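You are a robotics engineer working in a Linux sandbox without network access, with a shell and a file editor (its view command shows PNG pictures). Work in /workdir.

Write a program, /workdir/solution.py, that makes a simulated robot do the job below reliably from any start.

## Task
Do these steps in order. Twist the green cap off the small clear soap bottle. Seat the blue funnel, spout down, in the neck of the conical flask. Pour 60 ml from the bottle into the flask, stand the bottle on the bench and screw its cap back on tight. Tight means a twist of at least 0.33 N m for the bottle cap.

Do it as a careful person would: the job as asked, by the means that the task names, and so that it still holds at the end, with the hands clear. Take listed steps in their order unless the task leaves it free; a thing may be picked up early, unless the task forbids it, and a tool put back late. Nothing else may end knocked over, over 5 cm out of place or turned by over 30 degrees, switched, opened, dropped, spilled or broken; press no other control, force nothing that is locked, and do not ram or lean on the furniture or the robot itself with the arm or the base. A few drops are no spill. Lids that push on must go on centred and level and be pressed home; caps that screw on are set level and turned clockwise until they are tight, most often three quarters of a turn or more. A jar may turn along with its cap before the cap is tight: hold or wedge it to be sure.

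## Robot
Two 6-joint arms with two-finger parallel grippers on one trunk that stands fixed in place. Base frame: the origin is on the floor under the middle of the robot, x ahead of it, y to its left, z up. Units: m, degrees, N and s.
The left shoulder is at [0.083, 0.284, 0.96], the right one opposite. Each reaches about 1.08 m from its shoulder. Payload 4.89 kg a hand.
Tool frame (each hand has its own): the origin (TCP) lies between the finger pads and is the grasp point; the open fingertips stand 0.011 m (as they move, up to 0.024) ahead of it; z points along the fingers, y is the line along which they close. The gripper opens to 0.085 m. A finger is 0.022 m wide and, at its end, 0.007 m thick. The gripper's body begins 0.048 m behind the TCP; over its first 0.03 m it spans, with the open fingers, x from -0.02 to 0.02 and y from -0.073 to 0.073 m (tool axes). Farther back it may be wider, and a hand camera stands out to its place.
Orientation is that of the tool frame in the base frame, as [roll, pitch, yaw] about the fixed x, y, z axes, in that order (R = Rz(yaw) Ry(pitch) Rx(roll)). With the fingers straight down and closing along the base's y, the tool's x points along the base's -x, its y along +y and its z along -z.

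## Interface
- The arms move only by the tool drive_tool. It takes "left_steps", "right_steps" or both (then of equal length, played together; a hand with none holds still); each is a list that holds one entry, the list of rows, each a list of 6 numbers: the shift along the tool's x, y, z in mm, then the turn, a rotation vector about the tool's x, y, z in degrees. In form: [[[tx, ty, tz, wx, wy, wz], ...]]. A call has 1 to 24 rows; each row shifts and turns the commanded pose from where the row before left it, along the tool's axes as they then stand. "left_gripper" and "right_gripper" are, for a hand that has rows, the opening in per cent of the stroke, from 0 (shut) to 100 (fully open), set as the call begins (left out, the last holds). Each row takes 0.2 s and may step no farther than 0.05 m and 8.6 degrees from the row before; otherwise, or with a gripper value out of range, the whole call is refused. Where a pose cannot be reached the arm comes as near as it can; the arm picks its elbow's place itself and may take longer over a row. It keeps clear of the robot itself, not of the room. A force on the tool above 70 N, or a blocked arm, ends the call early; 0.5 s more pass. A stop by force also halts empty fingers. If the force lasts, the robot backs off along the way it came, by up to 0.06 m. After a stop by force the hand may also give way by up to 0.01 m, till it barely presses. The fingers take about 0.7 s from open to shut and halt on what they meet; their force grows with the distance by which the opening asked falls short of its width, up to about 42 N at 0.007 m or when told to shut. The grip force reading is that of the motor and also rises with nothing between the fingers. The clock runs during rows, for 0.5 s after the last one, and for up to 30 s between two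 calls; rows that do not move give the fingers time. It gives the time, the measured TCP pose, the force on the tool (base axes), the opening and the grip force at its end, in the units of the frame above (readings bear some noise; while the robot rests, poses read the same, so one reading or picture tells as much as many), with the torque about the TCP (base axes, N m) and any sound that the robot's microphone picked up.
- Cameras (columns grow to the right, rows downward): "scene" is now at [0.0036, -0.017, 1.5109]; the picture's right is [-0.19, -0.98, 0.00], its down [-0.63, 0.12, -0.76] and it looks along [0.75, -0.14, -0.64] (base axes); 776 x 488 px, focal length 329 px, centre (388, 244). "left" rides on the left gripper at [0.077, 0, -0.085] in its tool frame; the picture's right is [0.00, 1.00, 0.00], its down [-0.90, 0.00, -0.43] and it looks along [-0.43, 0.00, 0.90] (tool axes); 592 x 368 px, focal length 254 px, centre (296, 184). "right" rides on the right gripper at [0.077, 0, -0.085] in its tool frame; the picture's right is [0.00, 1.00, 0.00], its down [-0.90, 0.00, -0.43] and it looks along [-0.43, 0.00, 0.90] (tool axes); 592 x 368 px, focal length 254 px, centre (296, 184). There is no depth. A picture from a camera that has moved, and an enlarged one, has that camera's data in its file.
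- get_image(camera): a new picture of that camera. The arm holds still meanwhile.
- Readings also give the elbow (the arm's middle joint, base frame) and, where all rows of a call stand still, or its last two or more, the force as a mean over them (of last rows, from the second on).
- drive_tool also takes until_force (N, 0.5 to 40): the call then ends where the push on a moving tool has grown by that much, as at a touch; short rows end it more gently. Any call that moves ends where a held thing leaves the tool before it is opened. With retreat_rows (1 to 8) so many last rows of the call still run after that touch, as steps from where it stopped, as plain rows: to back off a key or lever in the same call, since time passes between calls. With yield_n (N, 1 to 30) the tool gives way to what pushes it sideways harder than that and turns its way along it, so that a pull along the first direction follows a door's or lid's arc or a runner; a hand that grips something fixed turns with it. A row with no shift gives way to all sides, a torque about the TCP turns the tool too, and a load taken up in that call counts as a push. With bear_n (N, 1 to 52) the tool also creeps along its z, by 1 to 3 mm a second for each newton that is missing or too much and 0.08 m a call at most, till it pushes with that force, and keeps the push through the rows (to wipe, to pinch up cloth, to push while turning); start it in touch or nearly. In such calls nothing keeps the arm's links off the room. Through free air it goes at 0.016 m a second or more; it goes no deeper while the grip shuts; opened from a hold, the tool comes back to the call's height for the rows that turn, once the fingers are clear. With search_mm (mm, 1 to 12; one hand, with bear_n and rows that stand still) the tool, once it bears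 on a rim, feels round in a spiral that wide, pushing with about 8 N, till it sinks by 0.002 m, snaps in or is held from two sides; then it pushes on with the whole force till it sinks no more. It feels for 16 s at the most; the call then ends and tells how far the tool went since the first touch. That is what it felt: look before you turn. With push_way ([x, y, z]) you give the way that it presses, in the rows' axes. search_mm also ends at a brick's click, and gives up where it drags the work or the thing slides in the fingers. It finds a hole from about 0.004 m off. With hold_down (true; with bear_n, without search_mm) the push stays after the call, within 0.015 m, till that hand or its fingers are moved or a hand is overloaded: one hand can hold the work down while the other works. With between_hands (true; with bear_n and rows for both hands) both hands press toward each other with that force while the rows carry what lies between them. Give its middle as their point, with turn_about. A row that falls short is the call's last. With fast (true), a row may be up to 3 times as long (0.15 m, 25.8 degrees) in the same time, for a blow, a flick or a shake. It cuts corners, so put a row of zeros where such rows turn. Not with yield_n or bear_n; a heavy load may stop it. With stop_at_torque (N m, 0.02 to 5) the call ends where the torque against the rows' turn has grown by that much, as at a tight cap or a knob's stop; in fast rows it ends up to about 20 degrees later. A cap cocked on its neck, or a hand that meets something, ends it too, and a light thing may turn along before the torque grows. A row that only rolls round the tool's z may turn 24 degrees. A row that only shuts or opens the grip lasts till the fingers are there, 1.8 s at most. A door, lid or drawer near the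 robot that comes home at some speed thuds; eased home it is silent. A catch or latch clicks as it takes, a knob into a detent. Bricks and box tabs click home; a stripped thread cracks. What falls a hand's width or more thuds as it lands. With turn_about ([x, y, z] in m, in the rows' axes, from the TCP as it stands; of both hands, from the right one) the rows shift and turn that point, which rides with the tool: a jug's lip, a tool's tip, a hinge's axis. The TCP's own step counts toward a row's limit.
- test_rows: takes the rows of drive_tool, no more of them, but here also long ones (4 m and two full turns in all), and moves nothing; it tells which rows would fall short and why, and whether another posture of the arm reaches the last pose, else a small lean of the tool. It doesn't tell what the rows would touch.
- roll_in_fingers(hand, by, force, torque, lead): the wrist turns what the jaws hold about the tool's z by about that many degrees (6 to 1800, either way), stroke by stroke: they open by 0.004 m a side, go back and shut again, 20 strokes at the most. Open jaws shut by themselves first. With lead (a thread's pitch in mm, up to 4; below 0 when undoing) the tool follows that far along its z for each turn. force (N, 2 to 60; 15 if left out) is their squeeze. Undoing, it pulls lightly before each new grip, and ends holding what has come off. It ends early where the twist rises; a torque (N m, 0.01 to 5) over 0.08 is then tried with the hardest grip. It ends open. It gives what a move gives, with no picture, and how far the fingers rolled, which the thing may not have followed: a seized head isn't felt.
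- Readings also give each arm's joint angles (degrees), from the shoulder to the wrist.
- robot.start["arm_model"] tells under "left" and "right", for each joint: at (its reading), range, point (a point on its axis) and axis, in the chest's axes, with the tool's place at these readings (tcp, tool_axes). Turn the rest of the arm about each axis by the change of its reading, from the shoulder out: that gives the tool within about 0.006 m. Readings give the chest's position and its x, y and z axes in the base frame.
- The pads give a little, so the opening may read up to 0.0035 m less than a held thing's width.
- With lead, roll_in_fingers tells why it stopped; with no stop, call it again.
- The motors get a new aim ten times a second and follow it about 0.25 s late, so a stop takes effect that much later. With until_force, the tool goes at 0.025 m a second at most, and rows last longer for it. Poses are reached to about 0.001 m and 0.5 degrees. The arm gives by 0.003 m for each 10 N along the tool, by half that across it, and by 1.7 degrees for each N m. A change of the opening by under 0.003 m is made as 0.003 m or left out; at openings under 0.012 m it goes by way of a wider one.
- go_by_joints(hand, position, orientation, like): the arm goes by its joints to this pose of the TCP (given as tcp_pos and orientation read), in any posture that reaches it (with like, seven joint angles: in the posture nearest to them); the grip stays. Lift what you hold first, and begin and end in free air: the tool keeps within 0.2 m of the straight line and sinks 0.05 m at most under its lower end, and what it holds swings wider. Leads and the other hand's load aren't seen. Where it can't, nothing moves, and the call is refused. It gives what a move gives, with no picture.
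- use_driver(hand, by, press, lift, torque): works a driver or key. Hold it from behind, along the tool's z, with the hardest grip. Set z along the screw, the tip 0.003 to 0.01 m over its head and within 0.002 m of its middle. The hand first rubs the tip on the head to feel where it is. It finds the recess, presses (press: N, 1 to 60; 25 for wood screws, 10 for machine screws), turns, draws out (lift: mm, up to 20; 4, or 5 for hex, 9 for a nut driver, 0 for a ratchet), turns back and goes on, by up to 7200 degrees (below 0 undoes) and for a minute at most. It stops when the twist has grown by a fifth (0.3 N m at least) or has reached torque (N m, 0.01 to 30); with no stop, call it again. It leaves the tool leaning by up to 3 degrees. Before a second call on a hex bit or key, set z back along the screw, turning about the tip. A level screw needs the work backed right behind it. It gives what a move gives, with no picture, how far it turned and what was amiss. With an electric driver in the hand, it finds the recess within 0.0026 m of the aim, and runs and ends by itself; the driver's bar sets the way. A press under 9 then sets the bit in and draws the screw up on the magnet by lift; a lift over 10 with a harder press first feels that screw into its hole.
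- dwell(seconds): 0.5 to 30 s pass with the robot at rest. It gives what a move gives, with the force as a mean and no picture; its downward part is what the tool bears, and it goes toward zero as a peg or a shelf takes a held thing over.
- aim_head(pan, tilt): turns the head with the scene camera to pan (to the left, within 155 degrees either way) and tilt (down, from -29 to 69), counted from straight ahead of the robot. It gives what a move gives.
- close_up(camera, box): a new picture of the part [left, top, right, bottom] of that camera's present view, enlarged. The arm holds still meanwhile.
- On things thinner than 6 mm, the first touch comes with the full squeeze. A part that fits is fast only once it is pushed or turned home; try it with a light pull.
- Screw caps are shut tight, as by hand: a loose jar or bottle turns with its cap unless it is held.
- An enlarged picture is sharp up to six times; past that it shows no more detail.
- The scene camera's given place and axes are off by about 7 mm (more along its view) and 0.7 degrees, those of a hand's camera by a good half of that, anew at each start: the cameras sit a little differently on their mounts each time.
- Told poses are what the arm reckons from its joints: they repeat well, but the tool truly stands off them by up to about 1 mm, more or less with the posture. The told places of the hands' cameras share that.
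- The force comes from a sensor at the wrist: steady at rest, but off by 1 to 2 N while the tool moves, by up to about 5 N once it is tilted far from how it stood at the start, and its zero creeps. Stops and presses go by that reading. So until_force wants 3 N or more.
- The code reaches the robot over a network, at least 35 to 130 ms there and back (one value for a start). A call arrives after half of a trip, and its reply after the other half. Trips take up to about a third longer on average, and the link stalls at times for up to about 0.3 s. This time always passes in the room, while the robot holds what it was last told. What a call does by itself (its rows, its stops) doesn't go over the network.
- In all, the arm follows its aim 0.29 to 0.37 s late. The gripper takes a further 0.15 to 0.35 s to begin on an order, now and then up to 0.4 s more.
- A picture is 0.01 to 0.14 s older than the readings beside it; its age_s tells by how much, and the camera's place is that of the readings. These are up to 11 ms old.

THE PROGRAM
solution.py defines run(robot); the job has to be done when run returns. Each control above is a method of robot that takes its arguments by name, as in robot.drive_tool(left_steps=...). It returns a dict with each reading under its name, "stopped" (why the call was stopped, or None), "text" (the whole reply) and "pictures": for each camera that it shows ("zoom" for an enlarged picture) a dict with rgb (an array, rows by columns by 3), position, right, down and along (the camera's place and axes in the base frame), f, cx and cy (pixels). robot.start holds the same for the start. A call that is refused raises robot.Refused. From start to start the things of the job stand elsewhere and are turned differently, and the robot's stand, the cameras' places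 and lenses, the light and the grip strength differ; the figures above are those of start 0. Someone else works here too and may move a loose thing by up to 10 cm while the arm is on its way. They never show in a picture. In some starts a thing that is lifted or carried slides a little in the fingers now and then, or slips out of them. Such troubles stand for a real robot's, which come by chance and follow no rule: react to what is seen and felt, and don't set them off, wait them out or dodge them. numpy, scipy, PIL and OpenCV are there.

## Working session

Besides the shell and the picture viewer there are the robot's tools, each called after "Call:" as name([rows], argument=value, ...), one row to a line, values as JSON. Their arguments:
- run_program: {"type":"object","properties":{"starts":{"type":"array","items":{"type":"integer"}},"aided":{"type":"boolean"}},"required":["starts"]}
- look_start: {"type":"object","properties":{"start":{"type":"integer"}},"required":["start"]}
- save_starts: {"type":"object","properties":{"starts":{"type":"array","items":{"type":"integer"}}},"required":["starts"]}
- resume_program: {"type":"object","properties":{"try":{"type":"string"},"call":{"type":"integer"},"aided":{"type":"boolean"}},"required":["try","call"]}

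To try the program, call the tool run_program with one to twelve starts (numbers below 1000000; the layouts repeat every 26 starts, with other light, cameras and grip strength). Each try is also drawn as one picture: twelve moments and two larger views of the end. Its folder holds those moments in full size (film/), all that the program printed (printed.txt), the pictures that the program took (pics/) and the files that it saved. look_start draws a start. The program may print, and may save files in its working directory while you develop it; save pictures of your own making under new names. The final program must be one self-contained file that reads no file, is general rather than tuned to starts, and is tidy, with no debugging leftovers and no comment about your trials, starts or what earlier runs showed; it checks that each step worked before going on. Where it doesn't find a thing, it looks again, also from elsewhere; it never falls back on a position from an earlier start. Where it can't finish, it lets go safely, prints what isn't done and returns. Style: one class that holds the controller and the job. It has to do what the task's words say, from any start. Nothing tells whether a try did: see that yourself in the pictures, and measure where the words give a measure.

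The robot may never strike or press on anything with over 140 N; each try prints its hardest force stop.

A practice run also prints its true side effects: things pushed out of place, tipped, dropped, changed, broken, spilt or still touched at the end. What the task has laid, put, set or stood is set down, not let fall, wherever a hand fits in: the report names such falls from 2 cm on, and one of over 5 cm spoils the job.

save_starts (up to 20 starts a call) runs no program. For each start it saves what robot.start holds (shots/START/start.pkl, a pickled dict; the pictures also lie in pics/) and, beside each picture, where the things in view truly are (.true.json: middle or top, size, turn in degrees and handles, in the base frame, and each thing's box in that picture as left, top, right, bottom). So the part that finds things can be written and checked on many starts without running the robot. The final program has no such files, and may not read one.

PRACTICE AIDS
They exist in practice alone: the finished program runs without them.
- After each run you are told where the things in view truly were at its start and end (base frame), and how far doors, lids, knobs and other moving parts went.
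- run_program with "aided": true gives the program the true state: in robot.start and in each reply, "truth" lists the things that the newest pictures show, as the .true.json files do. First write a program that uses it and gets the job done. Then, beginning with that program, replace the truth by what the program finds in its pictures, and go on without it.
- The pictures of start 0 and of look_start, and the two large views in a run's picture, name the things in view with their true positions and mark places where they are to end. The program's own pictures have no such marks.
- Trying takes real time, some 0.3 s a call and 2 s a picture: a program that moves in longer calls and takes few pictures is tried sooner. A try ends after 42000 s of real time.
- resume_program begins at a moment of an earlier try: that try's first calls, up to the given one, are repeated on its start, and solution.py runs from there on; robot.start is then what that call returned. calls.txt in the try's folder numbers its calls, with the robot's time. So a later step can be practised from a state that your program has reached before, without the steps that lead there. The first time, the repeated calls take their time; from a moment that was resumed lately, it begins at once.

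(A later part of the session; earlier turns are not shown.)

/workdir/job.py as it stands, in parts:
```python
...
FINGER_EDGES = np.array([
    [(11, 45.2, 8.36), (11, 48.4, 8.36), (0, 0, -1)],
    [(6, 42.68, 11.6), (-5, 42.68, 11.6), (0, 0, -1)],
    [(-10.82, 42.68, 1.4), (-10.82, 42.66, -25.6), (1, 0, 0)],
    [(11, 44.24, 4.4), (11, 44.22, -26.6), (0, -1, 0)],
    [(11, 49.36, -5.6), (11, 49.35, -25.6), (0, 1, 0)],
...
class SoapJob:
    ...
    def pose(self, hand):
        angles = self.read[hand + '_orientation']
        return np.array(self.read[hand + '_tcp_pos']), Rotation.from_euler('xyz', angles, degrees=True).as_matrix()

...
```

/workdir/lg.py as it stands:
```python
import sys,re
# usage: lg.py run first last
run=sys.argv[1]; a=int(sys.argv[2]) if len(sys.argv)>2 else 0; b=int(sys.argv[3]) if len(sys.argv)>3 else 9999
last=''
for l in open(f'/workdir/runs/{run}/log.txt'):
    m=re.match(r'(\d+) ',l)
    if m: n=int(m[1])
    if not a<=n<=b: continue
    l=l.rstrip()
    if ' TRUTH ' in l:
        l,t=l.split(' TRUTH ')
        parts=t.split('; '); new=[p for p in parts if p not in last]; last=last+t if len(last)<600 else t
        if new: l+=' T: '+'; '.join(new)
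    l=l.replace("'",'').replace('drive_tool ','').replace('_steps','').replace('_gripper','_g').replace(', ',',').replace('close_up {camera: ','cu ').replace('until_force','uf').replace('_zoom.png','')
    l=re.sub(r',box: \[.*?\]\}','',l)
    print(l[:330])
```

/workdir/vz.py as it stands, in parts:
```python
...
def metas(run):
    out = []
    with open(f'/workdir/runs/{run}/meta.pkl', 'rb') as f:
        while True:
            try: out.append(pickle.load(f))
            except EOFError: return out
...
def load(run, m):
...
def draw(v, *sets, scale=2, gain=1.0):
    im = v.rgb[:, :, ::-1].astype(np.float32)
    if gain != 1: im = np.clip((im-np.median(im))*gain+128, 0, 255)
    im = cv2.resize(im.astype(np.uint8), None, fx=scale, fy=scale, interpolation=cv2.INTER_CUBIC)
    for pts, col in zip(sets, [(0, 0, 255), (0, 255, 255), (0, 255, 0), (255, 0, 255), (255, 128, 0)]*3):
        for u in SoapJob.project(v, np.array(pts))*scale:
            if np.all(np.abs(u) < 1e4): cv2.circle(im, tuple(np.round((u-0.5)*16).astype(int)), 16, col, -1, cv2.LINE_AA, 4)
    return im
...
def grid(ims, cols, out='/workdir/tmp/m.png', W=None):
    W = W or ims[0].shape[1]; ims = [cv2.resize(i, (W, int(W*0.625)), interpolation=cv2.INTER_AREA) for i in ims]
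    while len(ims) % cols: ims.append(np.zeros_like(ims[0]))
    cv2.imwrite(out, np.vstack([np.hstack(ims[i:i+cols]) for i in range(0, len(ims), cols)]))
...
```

View /workdir/tmp/m.png

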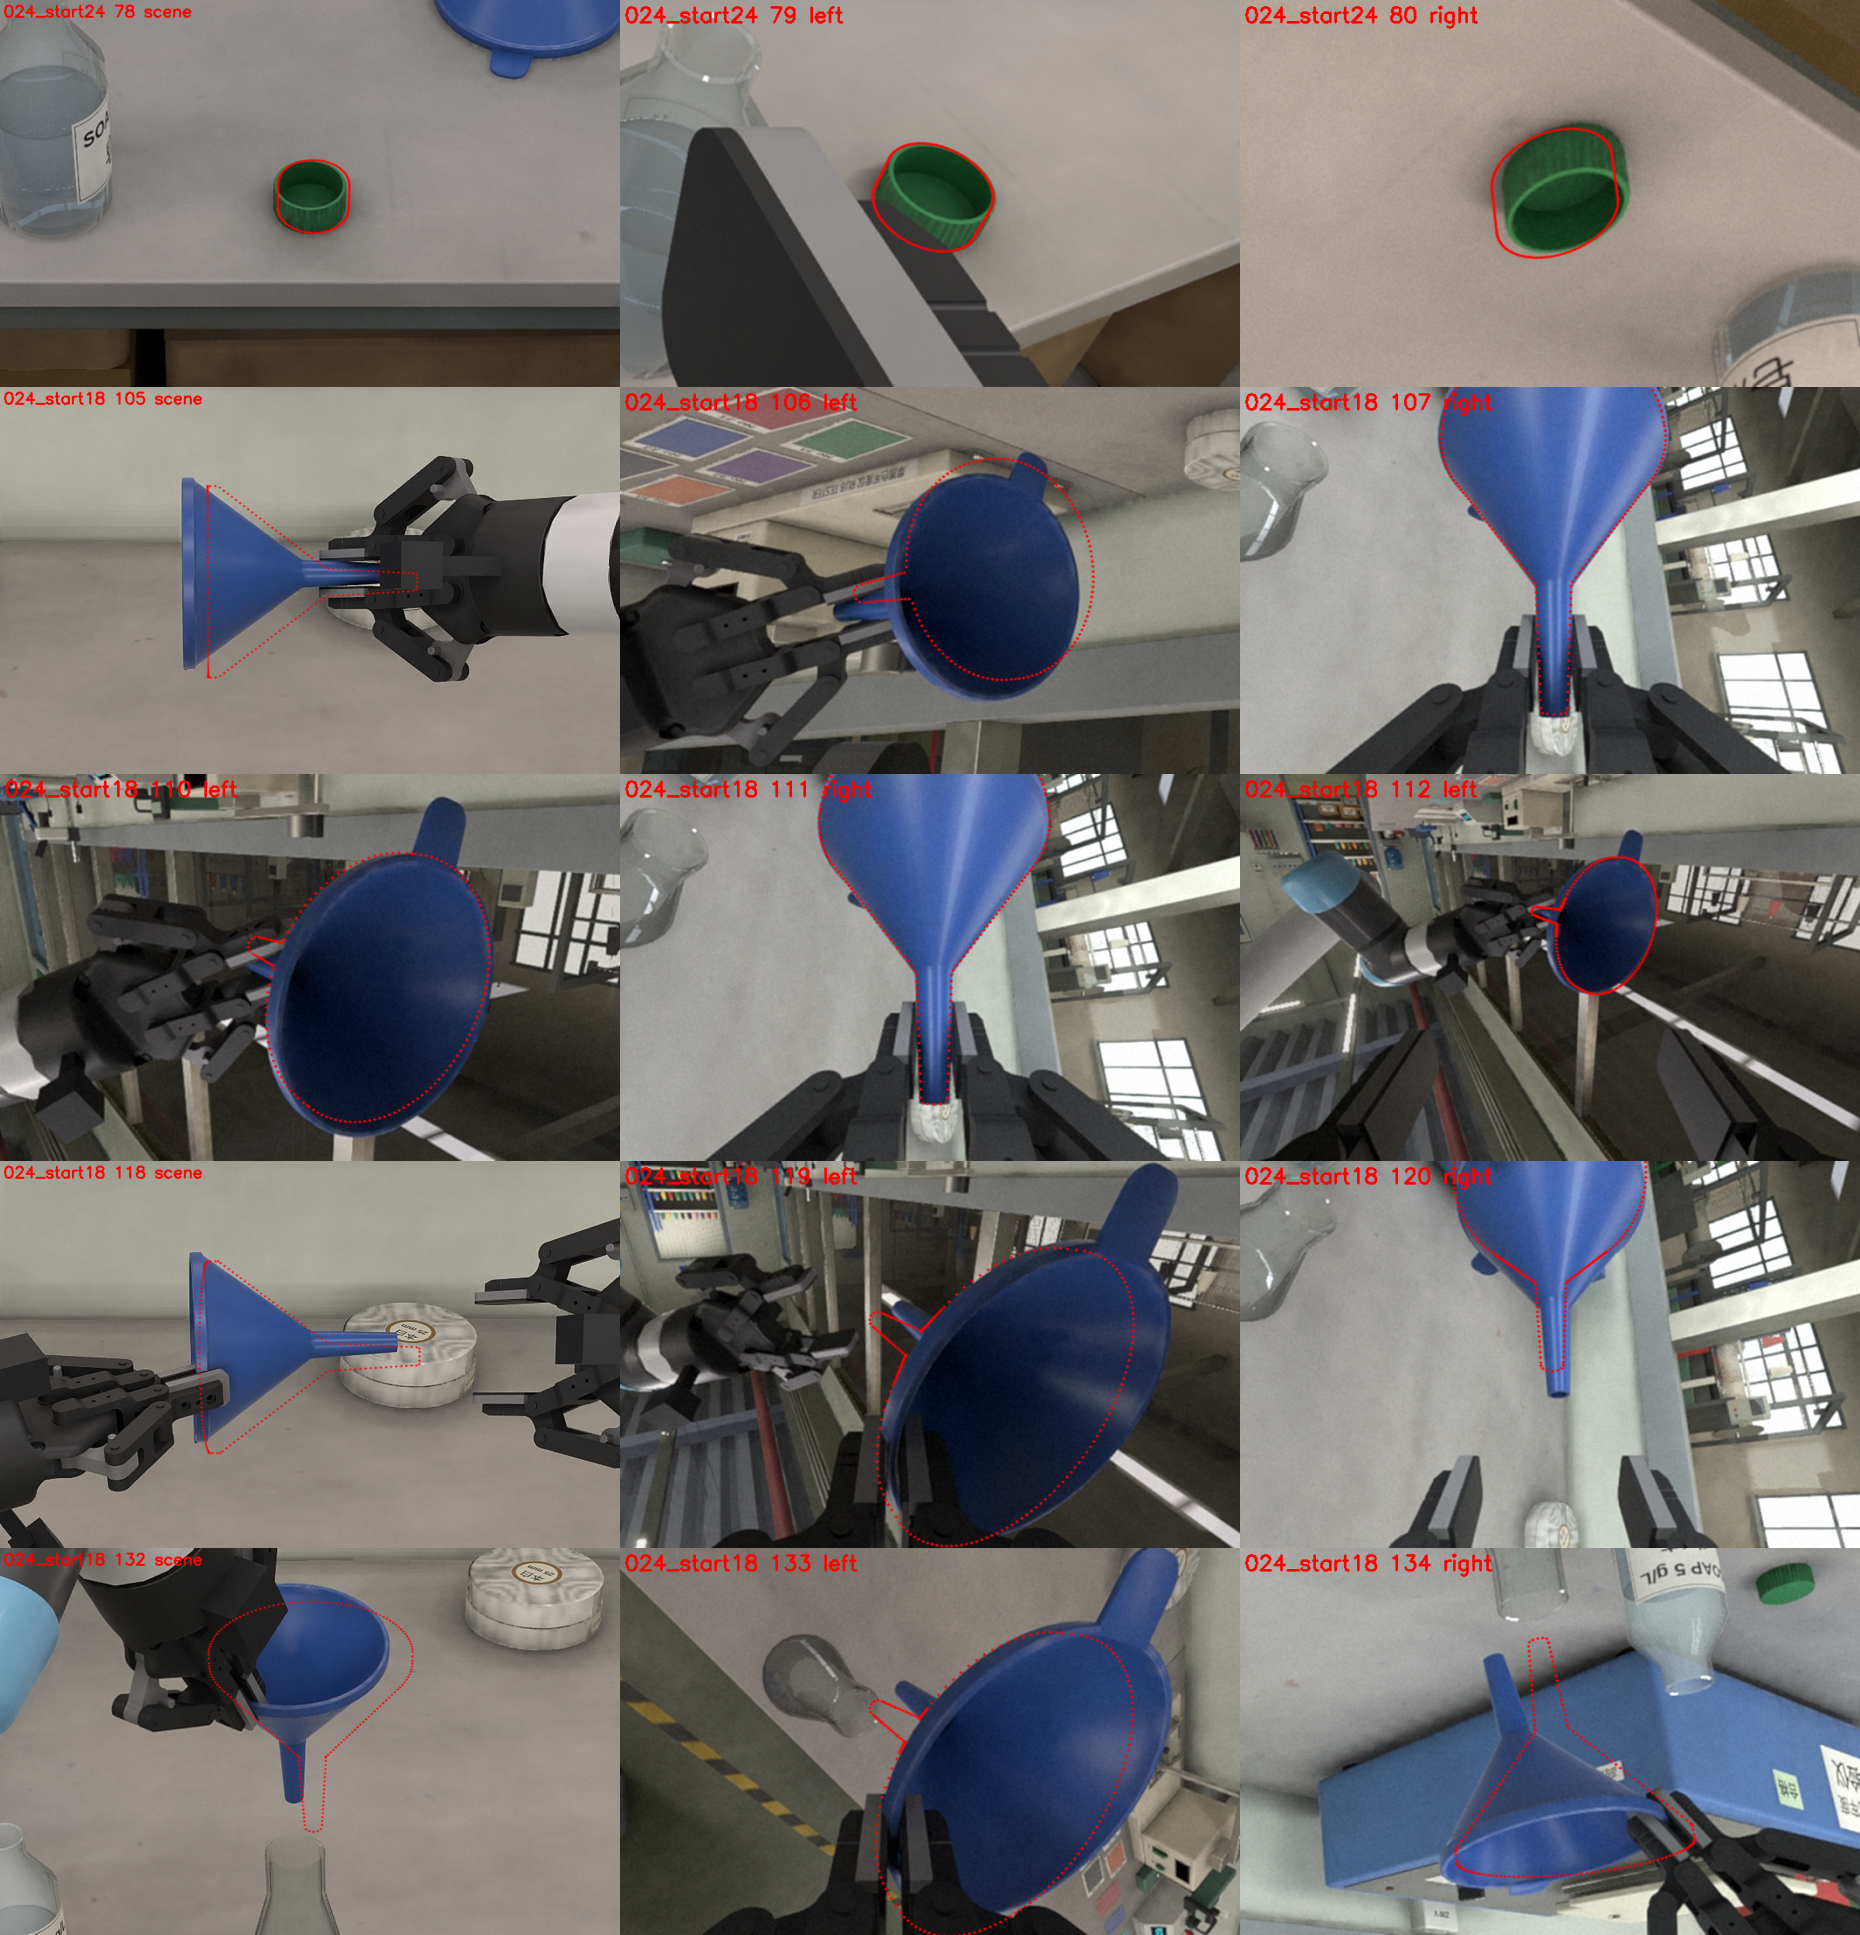

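```bash
cd /workdir; python lg.py 024_start18 1 22 | cut -c1-260; cat > t.py <<'E'
from vz import *
for run in sorted(r[5:] for r in glob.glob('runs/024_*')):
    m=metas(run)[-1]; mt=m['state']['mount']
    print(run,*[f"{k} {(s*1000).round(1)} {Rotation.from_matrix(t).as_rotvec(degrees=True).round(2)}" for k,(s,t) in mt.items()])
ims=[]
for m in metas('024_start18')[:5]:
    if 'calibrate_hand' in m['caller']:
        j,v,m=load('024_start18',m); j.mount=metas('024_start18')[-1]['state']['mount']; h=v.name
        p,R=j.pose(h); L=np.vstack([FINGER_EDGES,FINGER_EDGES*[1,-1,1]])
        pts=np.vstack([p+(l[0]+t*(l[1]-l[0]))@R.T for l in L for t in np.linspace(0,1,8)])
        s,t=j.mount[h]; v2=SimpleNamespace(**vars(v)); v2.eye=v.eye+v.axes@s; v2.axes=v.axes@t
        im=draw(v2,pts,scale=1.6); ims.append(im)
grid(ims,2)
E
python t.py
```

```text
1 aim_head {pan: 0,tilt: 38}
2 {left: 10,left_g: 100} t=3.9 p=[0.5492,0.3605,1.2002] F=[-1.3,0.1,-1.0] T=[-0.03,-0.27,0.05] w=0.0853/0.0 q=[119.0,125.5,50.7,-47.7]
3 {right: 11,right_g: 100} t=7.0 p=[0.55,-0.3603,1.2006] F=[-0.8,0.2,-0.5] T=[0.12,-0.08,-0.14] w=0.0853/0.0 q=[118.9,125.5,50.6,-47.9]
4 dwell {seconds: 0.5}
5 get_image {camera: scene} -> 006_scene.png T: bottle [0.749,0.154,0.869] y-79.0 t0; funnel [0.768,-0.183,0.862] y-27.0 t0; flask [0.733,0.019,0.867] y-38.0 t0; cap [0.749,0.154,0.932] y-79.0 t0
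6 get_image {camera: left} -> 007_left.png
7 get_image {camera: right} -> 008_right.png
8 cu left -> 009
9 cu right -> 010
10 cu scene -> 011
11 cu scene -> 012
11    # confirm scene funnel [ 0.7705 -0.1634  0.8   ] 0.95 -0.0001
12 cu right -> 013
12    # confirm right funnel [ 0.7633 -0.1778  0.8   ] 0.93 0.0008
13 cu scene -> 014
14 cu scene -> 015
14    # confirm scene cap [0.7584 0.1692 0.9228] 1.0 0.0
15 cu left -> 016
15    # confirm left cap [0.7509 0.1466 0.9228] 1.0 0.0005
16 cu scene -> 017
17 cu scene -> 018
17    # confirm scene flask [0.7431 0.034  0.8   ] 0.93 0.0003
18 cu left -> 020
18    # confirm left flask [0.7366 0.0014 0.8   ] 0.56 0.0005
19 cu scene -> 021
19    # scene calibrated False [funnel,cap,flask] {scene: np.float32(-32.671574),left: np.float32(-32.169285),right: np.float32(-31.518059)}
20 get_image {camera: scene} -> 022_scene.png
20    # STATE survey_20 at call 20
21 cu left -> 023
21    # confirm left cap [0.7507 0.1456 0.9228] 0.97 0.0004
22 go_by_joints {hand: right} t=19.4 p=[0.5502,-0.3603,1.2001] F=[-1.1,-0.5,-1.2] T=[0.27,-0.18,-0.12] w=0.0853/0.1 q=[108.0,-21.9,-39.0,-19.5]
024_start10 scene [1.6 2.9 0.9] [ 0.43 -0.39  0.11] left [-0.   0.3  7.2] [0.07 0.1  0.03] right [-2.5  0.6 -7.9] [-0.04 -0.11  0.08]
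024_start11 scene [ 1.3  0.6 13.1] [-0.49  0.4   0.1 ] left [ 0.6  1.5 -7.5] [ 0.03 -0.11 -0.09] right [ 1.6 -2.   6.5] [ 0.04  0.1  -0.11]
024_start14 scene [-3.5 -0.2 12.6] [0.37 0.2  0.19] left [-0.5  0.2 -1.8] [-0.04 -0.05 -0.05] right [ 3.9 -0.5  3.7] [ 0.14 -0.01  0.05]
024_start16 scene [-0.5 -1.1  1.1] [0.23 0.35 0.17] left [-0.3  0.8 -0.3] [ 0.    0.08 -0.13] right [-1.9  1.   5.9] [ 0.03 -0.06 -0.05]
024_start17 scene [-6.2 -2.7 13.6] [-0.03  1.02  0.61] left [ 0.7  1.7 -1. ] [0.05 0.08 0.03] right [-4.5 -1.4  5.5] [0.03 0.03 0.02]
024_start18 scene [0. 0. 0.] [0. 0. 0.] left [0.5 3.1 9.4] [ 0.01  0.03 -0.06] right [-1.7 -0.8  0.8] [0.02 0.05 0.04]
024_start21 scene [-2.3 -1.8 -4. ] [0.42 0.39 0.4 ] left [ 0.9  5.6 -3.1] [ 0.02 -0.04 -0.2 ] right [ 1.1  1.5 -6.1] [-0.13 -0.   -0.26]
024_start22 scene [ 2.7 -2.2 -9. ] [ 0.43  0.39 -0.15] left [ 0.   4.4 -9.4] [-0.04  0.03  0.02] right [3.  0.1 9.8] [0.05 0.05 0.01]
024_start23 scene [ 0.7 -0.5 -1.7] [-0.08  0.23 -0.15] left [-1.  -1.   1.6] [ 0.13 -0.13 -0.25] right [-1.2 -0.8 -2. ] [0.   0.09 0.41]
024_start24 scene [4.7 0.4 7.4] [-0.06 -0.1   0.37] left [-0.5 -0.6  0.4] [0.1  0.01 0.25] right [0.8 0.5 9.5] [ 0.07 -0.18 -0.27]
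024_start8 scene [ 5.3  0.5 -0.5] [ 0.13 -0.05 -0.25] left [-5.   0.8 -6.1] [ 0.03 -0.1   0.09] right [ 0.2 -2.9  1.5] [ 0.13  0.01 -0.05]
024_start9 scene [1.2 1.2 1.9] [ 0.12 -0.17  0.73] left [ 4.4 -0.3 -3. ] [0.06 0.11 0.13] right [-0.6 -3.6 -1.6] [ 0.05 -0.08  0.05]
```

View /workdir/tmp/m.png

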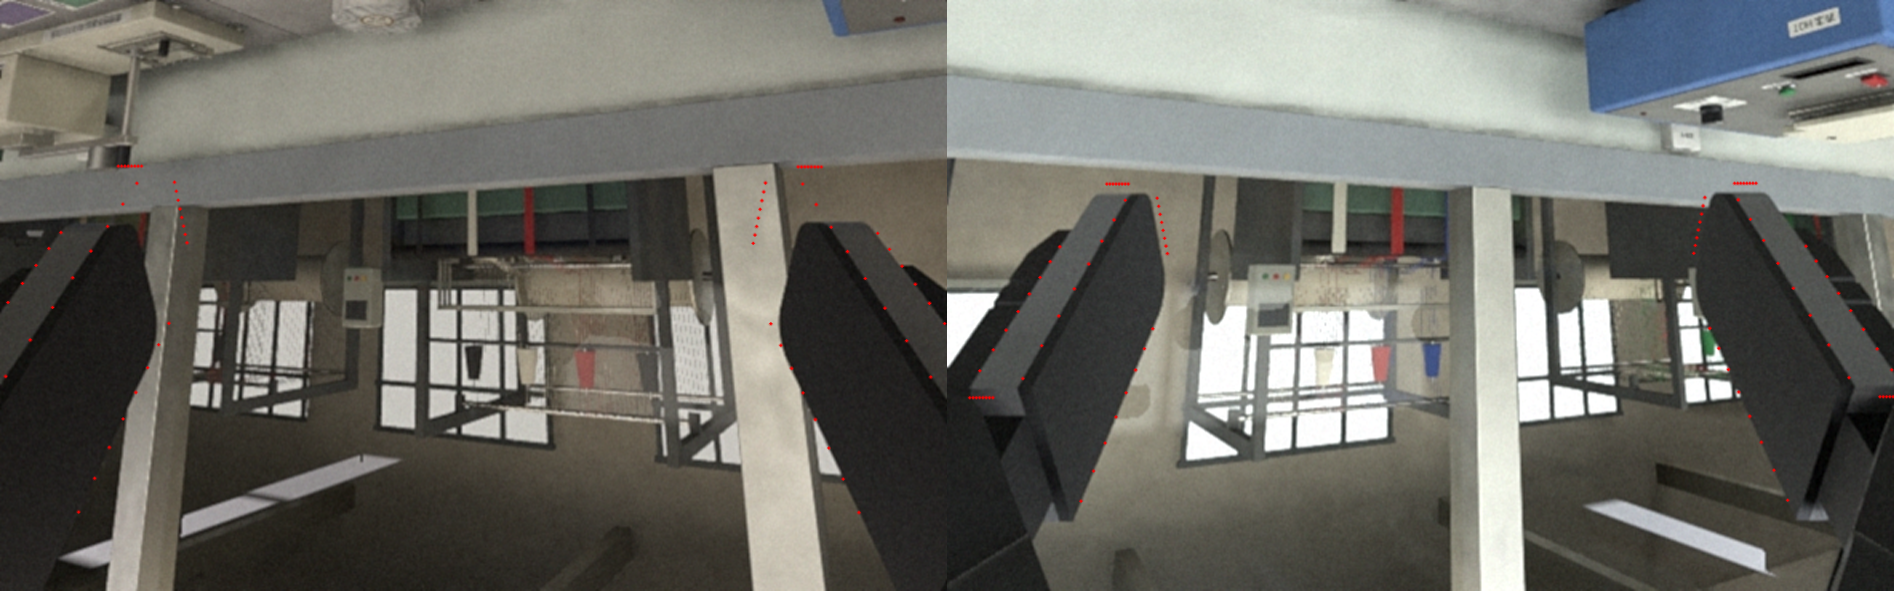

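```bash
cd /workdir; ls; wc -l job.py; sed -n 1,420p job.py
```

```text
__pycache__
dev.py
ds.py
dsx.py
ed.py
ev.py
ev2.py
evx.py
fake.py
fing.py
fing2.py
job.py
joint.py
lg.py
lib.py
mont.py
pics
runs
shots
show.py
solution.py
start0
summ.py
t.py
t2.py
t3.py
tmp
top.py
viz.py
vz.py
whole.py
1767 job.py
"""Uncap the soap bottle, seat the funnel in the flask, pour 60 ml through it and cap the bottle again."""
from contextlib import contextmanager
from types import SimpleNamespace

import cv2
import numpy as np
from numpy.linalg import norm
from scipy.ndimage import map_coordinates
from scipy.spatial.distance import cdist
from scipy.spatial.transform import Rotation

AHEAD, LEFT, UP = np.eye(3)
BENCH = 0.8
MIDDLE = np.array([0.9, 0, BENCH])
SIDE = {'left': -1, 'right': 1}
OTHER = {'left': 'right', 'right': 'left'}

# The things are bodies of revolution: (radius, height) along their own axes, in m.
SHAPES = {
    'bottle': [(0, 0), (0.0303, 0), (0.0303, 0.0955), (0.0145, 0.12), (0.0145, 0.138), (0, 0.138)],
    'cap': [(0, 0), (0.01835, 0), (0.01835, 0.017), (0, 0.017)],
    'funnel': [(0, 0), (0.0571, 0), (0.0571, 0.006), (0.0082, 0.0708), (0.0052, 0.125), (0, 0.125)],
    'flask': [(0, 0), (0.0372, 0), (0.0416, 0.0075), (0.0188, 0.1003), (0.0188, 0.135), (0, 0.135)],
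}
# A thing on its side: the height of its origin and the slope of its axis.
LYING = {'cap': (0.01835, 0), 'funnel': (0.0547, 23.5)}
FLASK_INSIDE = [(0, 0.003), (0.0323, 0.003), (0.0394, 0.0072), (0.0165, 0.1), (0.0165, 0.135), (0, 0.135)]
# What the bottle keeps (ml) when it is tipped by so many degrees.
CAPACITY = np.array([(60, 252), (70, 220), (74, 195), (78, 163), (86, 92), (90, 58), (96, 19), (104, 0)])
WANTED = 60
# Less than this (ml) lies in the flask as drops and shows no level. A pool's edge stands this far (m) above its level.
PUDDLE = 20
MENISCUS = 0.002
CAP_SEAT = 0.1228
FUNNEL_SEAT = 0.1995
STEADY_GRIP = 0.062
POUR_GRIP = 0.042
CAP_GRIP = 0.025
THREAD = 3
TIGHT = 0.5
PINCH = 29
ROOMY = 0.03
DARK, GREEN, BLUE, WATERY, PALE = range(5)
TINT = {'bottle': PALE, 'flask': DARK, 'cap': GREEN, 'funnel': BLUE}

# A hand camera's nominal place and axes in the tool frame, and the edges of an open finger (mm)
# by which its real mounting is measured: from, to, and the way to the darker side.
EYE = np.array([0.077, 0, -0.085])
EYE_AXES = np.array([[0, -0.90276, -0.43017], [1, 0, 0], [0, -0.43017, 0.90276]])
FINGER_EDGES = np.array([
    [(11, 45.2, 8.36), (11, 48.4, 8.36), (0, 0, -1)],
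    [(6, 42.68, 11.6), (-5, 42.68, 11.6), (0, 0, -1)],
    [(-10.82, 42.68, 1.4), (-10.82, 42.66, -25.6), (1, 0, 0)],
    [(11, 44.24, 4.4), (11, 44.22, -26.6), (0, -1, 0)],
    [(11, 49.36, -5.6), (11, 49.35, -25.6), (0, 1, 0)],
    [(11, 46.2, -29), (11, 48.6, -29), (0, 0, -1)]]) / 1000

# Balls (x, y, z, radius) that wrap the gripper's body, its camera and the last wrist link.
HAND_BALLS = np.array([
    (0, 0.05, -0.062, 0.025), (0, -0.05, -0.062, 0.025), (0, 0, -0.066, 0.024), (0, 0, -0.095, 0.041),
    (0, 0, -0.13, 0.041), (0, 0, -0.165, 0.042), (0, 0, -0.2, 0.044), (0, 0, -0.242, 0.047),
    (0, 0, -0.265, 0.044), (0.084, 0, -0.102, 0.026), (0.053, 0, -0.102, 0.015)])


class SoapJob:
    """Controller for the two arms and the job that they do."""

    def __init__(self, robot):
        self.robot = robot
        self.read = robot.start
        self.model = robot.start.get('arm_model')
        self.lens = dict(robot.start.get('pictures') or {})
        self.mount = {camera: (np.zeros(3), np.eye(3)) for camera in ('scene', 'left', 'right')}
        self.things = {}
        self.doubt = {}
        self.plain = dict.fromkeys(self.mount, 0)
        self.held = {'left': None, 'right': None}
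        self.astray = set()
        self.fallen = {}
        self.capped = True
        self.tight = False
        self.seated = False
        self.edge = 0.5
        self.machine = None
        self.tab = None
        self.poured = 0
        self.doses = []
        self.content = 250
        self.letdowns = dict.fromkeys(SIDE, 0)

    # ------------------------------------------------------------------ geometry

    @staticmethod
    def unit(v):
        return np.asarray(v, float) / norm(v)

    def turn(self, axis, degrees):
        return Rotation.from_rotvec(self.unit(axis) * np.radians(degrees)).as_matrix()

    def angle(self, a, b):
        return np.degrees(np.arctan2(norm(np.cross(a, b)), a @ b))

    def frame(self, axis, toward):
        """Axes whose z is `axis` and whose x leans to `toward`."""
        z = self.unit(axis)
        y = self.unit(np.cross(z, toward))
        return np.column_stack([np.cross(y, z), y, z])

    def aim(self, azimuth, pitch, roll=0):
        """Tool axes with the fingers pitched down; at roll 0 the camera hangs below them."""
        return self.turn(UP, azimuth) @ self.turn(LEFT, 90 + pitch) @ self.turn(UP, roll)

    @staticmethod
    def grid(x, y, z):
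        return np.mgrid[-x:x + 1, -y:y + 1, -z:z + 1].reshape(3, -1).T

    def level(self, azimuth):
        return self.turn(UP, azimuth) @ AHEAD

    def where(self, name):
        """Origin and axis of a thing, in the base frame."""
        if name == 'cap' and self.capped:
            origin, axis = self.where('bottle')
            return origin + CAP_SEAT * axis, axis
        if name == 'funnel' and self.seated:
            return self.things['flask'][0] + FUNNEL_SEAT * UP, -UP
        for hand, load in self.held.items():
            if load and load.name == name:
                p, R = self.pose(hand)
                return p + R @ load.origin, R @ load.axis
        return self.things[name]

    def put(self, name, origin, axis):
        """Notes where a thing has been seen."""
        if name == 'cap' and self.capped:
            name, origin = 'bottle', origin - CAP_SEAT * axis
        if name == 'funnel' and self.seated:
            name, origin, axis = 'flask', np.r_[origin[:2], BENCH], UP
        for hand, load in self.held.items():
            if load and load.name == name:
                p, R = self.pose(hand)
                load.origin, load.axis = R.T @ (origin - p), R.T @ axis
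                return
        self.things[name] = (origin, axis)

    def middle(self, name):
        origin, axis = self.where(name)
        return origin + axis * SHAPES[name][-1][1] / 2

    # ------------------------------------------------------------------ the arms' reach and room

    def pose(self, hand):
        angles = self.read[hand + '_orientation']
        return np.array(self.read[hand + '_tcp_pos']), Rotation.from_euler('xyz', angles, degrees=True).as_matrix()

    def flip(self, hand):
        """1 in the wrist's usual posture; -1 in the one that keeps it over level fingers."""
        return 1 if self.read[hand + '_joint angles'][5] > 0 else -1

    def base(self, hand):
        return np.array(self.read['chest position']) + self.model[hand]['point'][0]

    def bearing(self, hand, p):
        way = p - self.base(hand)
        return np.degrees(np.arctan2(way[1], way[0]))

    def posture(self, hand, p, R, flip):
        """Joint angles and link directions for a tool pose; `fits` tells if the arm can take it."""
        side, z = SIDE[hand], R[:, 2]
        wrist = p - 0.242 * z - self.base(hand)
        heading = np.arctan2(wrist[1], wrist[0]) - side * np.arcsin(min(1, 0.134 / norm(wrist[:2])))
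        out = np.array([np.cos(heading), np.sin(heading), 0])
        across = np.array([-out[1], out[0], 0])
        link = -flip * self.unit(np.cross(across, z))
        far, high = (wrist - 0.1 * link) @ out, wrist[2] - 0.1 * link[2]
        elbow = np.arccos(np.clip((far ** 2 + high ** 2 - 0.425 ** 2 - 0.392 ** 2) / (2 * 0.425 * 0.392), -1, 1))
        lean = np.arctan2(far, high) - np.arctan2(0.392 * np.sin(elbow), 0.425 + 0.392 * np.cos(elbow))
        joints = np.degrees([side * heading, lean, 0, elbow, lean + elbow - np.arctan2(link @ out, link[2]) + np.pi / 2,
                             flip * np.arccos(np.clip(side * across @ z, -1, 1)),
                             side * np.arctan2(link @ R[:, 1], -link @ R[:, 0])])
        joints[4] = (joints[4] + 76) % 360 - 76
        low, top = np.array(self.model[hand]['range']).T
        spare = np.array([3, 3, 0, 6, 3, 3, 2])
        fits = np.all((joints >= low + spare) & (joints <= top - spare)) and abs(joints[5]) > 12 and norm(wrist[:2]) > 0.24
        return SimpleNamespace(joints=joints, fits=fits, link=link, inward=side * across,
                               elbow=self.base(hand) + 0.425 * (np.sin(lean) * out + np.cos(lean) * UP))

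    def hand_balls(self, hand, width=None):
        """Balls round the gripper, in its tool frame."""
        half = (self.read[hand + '_width'] if width is None else width) / 2
        ahead = 0.013 * (1 - (half / 0.0426) ** 3)
        fingers = [(0, s * (half + y), z + ahead, r) for s in (1, -1)
                   for y, z, r in ((0.004, 0, 0.012), (0.008, -0.018, 0.014), (0.016, -0.038, 0.018))]
        return np.vstack([fingers, HAND_BALLS])

    def load_balls(self, hand):
        """Small balls on the skin of what a hand holds, in its tool frame."""
        load = self.held[hand]
        if not load:
            return np.zeros((0, 4))
        radius, height = np.array(SHAPES[load.name][1:-1]).T
        heights = np.linspace(0, height[-1], 7)
        x, y, z = self.frame(load.axis, LEFT + 0.3 * AHEAD).T
        ring = np.array([np.cos(a) * x + np.sin(a) * y for a in np.arange(10) * np.pi / 5])
        skin = load.origin + heights[:, None, None] * z + np.interp(heights, height, radius)[:, None, None] * ring
        return np.c_[skin.reshape(-1, 3), np.full(70, 0.004)]

    def arm_balls(self, hand, p, R, arm, width=None):
        """Balls round the whole arm in the base frame."""
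        tool = self.hand_balls(hand, width)
        knee = p - 0.242 * R[:, 2] - 0.1 * arm.link
        balls = [(*(knee + 0.05 * arm.link), 0.042), (*(knee - 0.02 * arm.link), 0.046)]
        balls += [(*(knee - k * arm.inward), 0.044) for k in (0.05, 0.1, 0.145)]
        balls += [(*(arm.elbow + t * (knee - 0.127 * arm.inward - arm.elbow)), 0.046) for t in np.arange(0.15, 1, 0.14)]
        balls += [(*(arm.elbow + k * arm.inward), 0.07) for k in (0.03, 0.14)]
        balls += [(*(arm.elbow + t * (self.base(hand) - arm.elbow) + 0.138 * arm.inward), 0.06) for t in (0.2, 0.4, 0.6)]
        return np.vstack([np.c_[p + tool[:, :3] @ R.T, tool[:, 3]], balls])

    def standing_balls(self, hand):
        p, R = self.pose(hand)
        return self.arm_balls(hand, p, R, self.posture(hand, p, R, self.flip(hand)))

    def swept_balls(self, hand, poses, flip, width=None):
        """Balls round an arm and round its load over these poses; None if one is out of reach."""
        arms, loads = [], []
        load = self.load_balls(hand)
        for p, R in poses:
            arm = self.posture(hand, p, R, flip)
            if not arm.fits:
                return None
            arms.append(self.arm_balls(hand, p, R, arm, width))
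            loads.append(np.c_[p + load[:, :3] @ R.T, load[:, 3]])
        return np.vstack(arms), np.vstack(arms + loads)

    @staticmethod
    def apart(some, others):
        return (cdist(some[:, :3], others[:, :3]) - some[:, 3:] - others[:, 3]).min()

    def gap(self, name, points):
        """Distance of points from a thing; below zero inside it."""
        origin, axis = self.where(name)
        shape = np.array(SHAPES[name], float)
        height = (points - origin) @ axis
        flat = np.c_[norm(points - origin - height[:, None] * axis, axis=1), height]
        start, run = shape[:-1], np.diff(shape, axis=0)
        t = np.clip(((flat[:, None] - start) * run).sum(2) / (run ** 2).sum(1), 0, 1)
        distance = norm(flat[:, None] - start - t[..., None] * run, axis=2).min(1)
        inside = flat[:, 0] < np.interp(height, shape[1:-1, 1], shape[1:-1, 0], 0, 0)
        return np.where(inside, -distance, distance)

    def room(self, hand, poses, flip=None, skip=(), width=None):
        """Least clearance of an arm and its load over these poses; -1 if one is out of reach."""
        swept = self.swept_balls(hand, poses, flip or self.flip(hand), width)
        if swept is None:
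            return -1
        arms, balls = swept
        centres, radii = balls[:, :3], balls[:, 3]
        over_bench = np.hypot(np.maximum(self.edge - arms[:, 0], 0), np.maximum(arms[:, 2] - BENCH, 0)) - arms[:, 3]
        gaps = [over_bench + np.where(arms[:, 3] < 0.015, 0.03, 0.02)]
        if self.machine is not None:
            outside = np.c_[self.machine - centres[:, :2], centres[:, 2] - BENCH - 0.2]
            gaps.append(norm(np.maximum(outside, 0), axis=1) - radii)
        in_hand = [item.name for item in (self.held[hand],) if item]
        gaps += [self.gap(name, centres) - radii for name in self.things if name not in (*skip, *in_hand)]
        if self.seated and self.tab is not None and 'funnel' not in skip:
            gaps.append(norm(centres - self.where('funnel')[0] - 0.066 * self.tab, axis=1) - radii - 0.013)
        if 'arm' not in skip or self.held[OTHER[hand]]:
            gaps.append(self.apart(balls, self.standing_balls(OTHER[hand])))
        return min(g.min() for g in gaps)

    def line(self, hand, start, end, flip=None, step=0.04, swing=7):
        """Poses along a straight way on which the last joint turns evenly, so that it never winds up."""
        (p0, R0), (p1, R1) = start, end
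        flip = flip or self.flip(hand)
        roll0, roll1 = (self.posture(hand, p, R, flip).joints[6] for p, R in (start, end))
        normal = np.cross(R0[:, 2], R1[:, 2]) + 1e-9 * R0[:, 0]
        bend = self.angle(R0[:, 2], R1[:, 2])
        count = int(max(norm(p1 - p0) / step, bend / swing, abs(roll1 - roll0) / swing)) + 1
        while True:
            poses = [start]
            for t in np.arange(1, count) / count:
                p, R = p0 + t * (p1 - p0), self.turn(normal, t * bend) @ R0
                roll = roll0 + t * (roll1 - roll0) - self.posture(hand, p, R, flip).joints[6]
                poses.append((p, R @ self.turn(UP, SIDE[hand] * roll)))
            poses.append(end)
            worst = min(np.trace(a[1].T @ b[1]) for a, b in zip(poses, poses[1:]))
            if np.degrees(np.arccos(np.clip((worst - 1) / 2, -1, 1))) < swing + 1 or count > 150:
                return poses[1:]
            count = int(count * 1.3) + 1

    def chain(self, hand, stops, flip=None, **pace):
        return [pose for a, b in zip(stops, stops[1:]) for pose in self.line(hand, a, b, flip, **pace)]

    def cruise(self, hand, p, R, flip=None, extra=0):
        """The pose over `p` from which on the hand and its load pass above the things, drawn in if need be."""
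        flip = flip or self.flip(hand)
        load = self.load_balls(hand)
        balls = self.arm_balls(hand, p, R, self.posture(hand, p, R, flip))[:22]
        balls = np.vstack([balls, np.c_[p + load[:, :3] @ R.T, load[:, 3]]])
        rise = BENCH + 0.17 + extra - (balls[:, 2] - balls[:, 3]).min()
        high = p + UP * max(rise, 0)
        for _ in range(12):
            if rise <= 0 or self.posture(hand, high, R, flip).joints[3] > 16:
                break
            high = high - 0.01 * self.level(self.bearing(hand, p))
        return high, R

    # ------------------------------------------------------------------ moving

    def call(self, control, **arguments):
        try:
            reply = getattr(self.robot, control)(**arguments)
        except self.robot.Refused as refusal:
            raise RuntimeError(f'{control} was refused: {refusal}')
        if 'left_tcp_pos' in reply:
            self.read = reply
        return reply

    def follow(self, hand, poses, opening=None, **options):
        """Drives a hand through poses. Returns True if a touch that was asked for ended it."""
        p, R = self.pose(hand)
        for first in range(0, len(poses), 24):
            rows = []
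            for p1, R1 in poses[first:first + 24]:
                rows.append([*map(float, R.T @ (p1 - p) * 1000),
                             *map(float, Rotation.from_matrix(R.T @ R1).as_rotvec(degrees=True))])
                p, R = p1, R1
            if opening is not None:
                options[hand + '_gripper'] = opening
            stopped = self.call('drive_tool', **{hand + '_steps': [rows]}, **options)['stopped']
            self.check_loads(stopped or '')
            if stopped and ('until_force' in options or 'search_mm' in options):
                return True
            if stopped:
                raise RuntimeError(f'the {hand} arm stopped: {stopped}')
        reached, turned = self.pose(hand)
        if norm(reached - p) > 0.015 or self.angle(turned[:, 2], R[:, 2]) > 5:
            raise RuntimeError(f'the {hand} arm fell short')
        return False

    def check_loads(self, stopped):
        """Raises if a load has left its hand, or has slid until the fingers caught it at a slimmer part."""
        for hand, load in self.held.items():
            gone = 'left the tool' in stopped and f'({hand} hand)' in stopped
            if load and (gone or self.read[hand + '_width'] < load.width - 0.004):
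                width = self.call('dwell', seconds=1)[hand + '_width']
                if width > 0.02:
                    load.width = width
                    self.examine(hand)
                    raise RuntimeError(f'the {load.name} slid in the {hand} hand')
                self.things[load.name] = self.where(load.name)
                self.held[hand] = None
                self.astray.add(load.name)
                raise RuntimeError(f'the {load.name} slipped out of the {hand} hand')

    def go(self, hand, p, R=None, step=0.03, swing=6, **options):
        here = self.pose(hand)
        return self.follow(hand, self.line(hand, here, (p, here[1] if R is None else R), step=step, swing=swing), **options)

    def trim(self, hand, p, R):
        """Takes out what is left of the error after a move."""
        for _ in range(2):
            at, turned = self.pose(hand)
            if norm(at - p) < 0.0007 and Rotation.from_matrix(turned.T @ R).magnitude() < 0.009:
                break
            self.follow(hand, [(p, R)] * 2)

    def creep(self, hand, p, R=None, force=6):
        """A slow move that is not meant to touch anything."""
        if self.go(hand, p, R, step=0.005, until_force=force):
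            raise RuntimeError(f'the {hand} hand met something')

    def travel(self, hand, p, R, opening=None):
        """Goes up, across above the things, and down to a pose."""
        here, goal = self.pose(hand), (p, R)
        if opening is None and norm(here[0] - p) < 0.005 and np.trace(here[1].T @ R) > 2.998:
            return
        pace = dict(step=0.03, swing=6) if self.held[hand] else {}
        tight = [max(0, ROOMY - self.room(hand, [end])) for end in (here, goal)]
        best, most = None, 0.004
        for extra, inward in [(extra, inward) for inward in (0, 0.1, 0.2) for extra in (0, 0.06, 0.12, 0.2)]:
            rise, descent = self.cruise(hand, *here, extra=extra), self.cruise(hand, *goal, extra=extra)
            detour = [(q - inward * AHEAD, S) for q, S in (rise, descent) if inward]
            legs = [self.chain(hand, stops, **pace) for stops in ([here, rise], [rise, *detour, descent], [descent, goal])]
            room = min(self.room(hand, leg) + min(allowance, 0.05) for leg, allowance in zip(legs, (tight[0], 0, tight[1])))
            if room > most:
                best, most = sum(legs, []), room
            if most > ROOMY - 0.004:
                break
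        if best is None:
            raise RuntimeError(f'no free way for the {hand} arm')
        self.follow(hand, best, opening)

    def lift(self, hand):
        """Lifts the load above the other things and looks how it hangs."""
        self.travel(hand, *self.cruise(hand, *self.pose(hand)))
        self.examine(hand)

    def lookout(self, hand, flip):
        side = SIDE[hand]
        return np.array([0.55, -0.36 * side, 1.2]), self.aim(30 * side, 42) if flip > 0 else self.aim(20 * side, 15, 180)

    def park(self, hand, flip=None):
        """Takes a hand to its lookout beside the work, and there into the wrist posture asked for."""
        self.travel(hand, *self.lookout(hand, self.flip(hand)))
        if not self.held[hand] and self.read[hand + '_width'] < 0.08:
            self.fingers(hand, 100)
        if flip and flip != self.flip(hand):
            p, R = self.lookout(hand, flip)
            self.call('go_by_joints', hand=hand, position=p.tolist(),
                      orientation=Rotation.from_matrix(R).as_euler('xyz', degrees=True).tolist(),
                      like=self.posture(hand, p, R, flip).joints.tolist())
            if flip != self.flip(hand):
                raise RuntimeError(f'the {hand} wrist did not turn over')

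    def lean_in(self, hand):
        """Takes a hand from its lookout to over the middle of the bench."""
        p, R = self.lookout(hand, self.flip(hand))
        self.travel(hand, p + [0.12, 0.28 * SIDE[hand], 0], self.turn(UP, -25 * SIDE[hand]) @ R)
```

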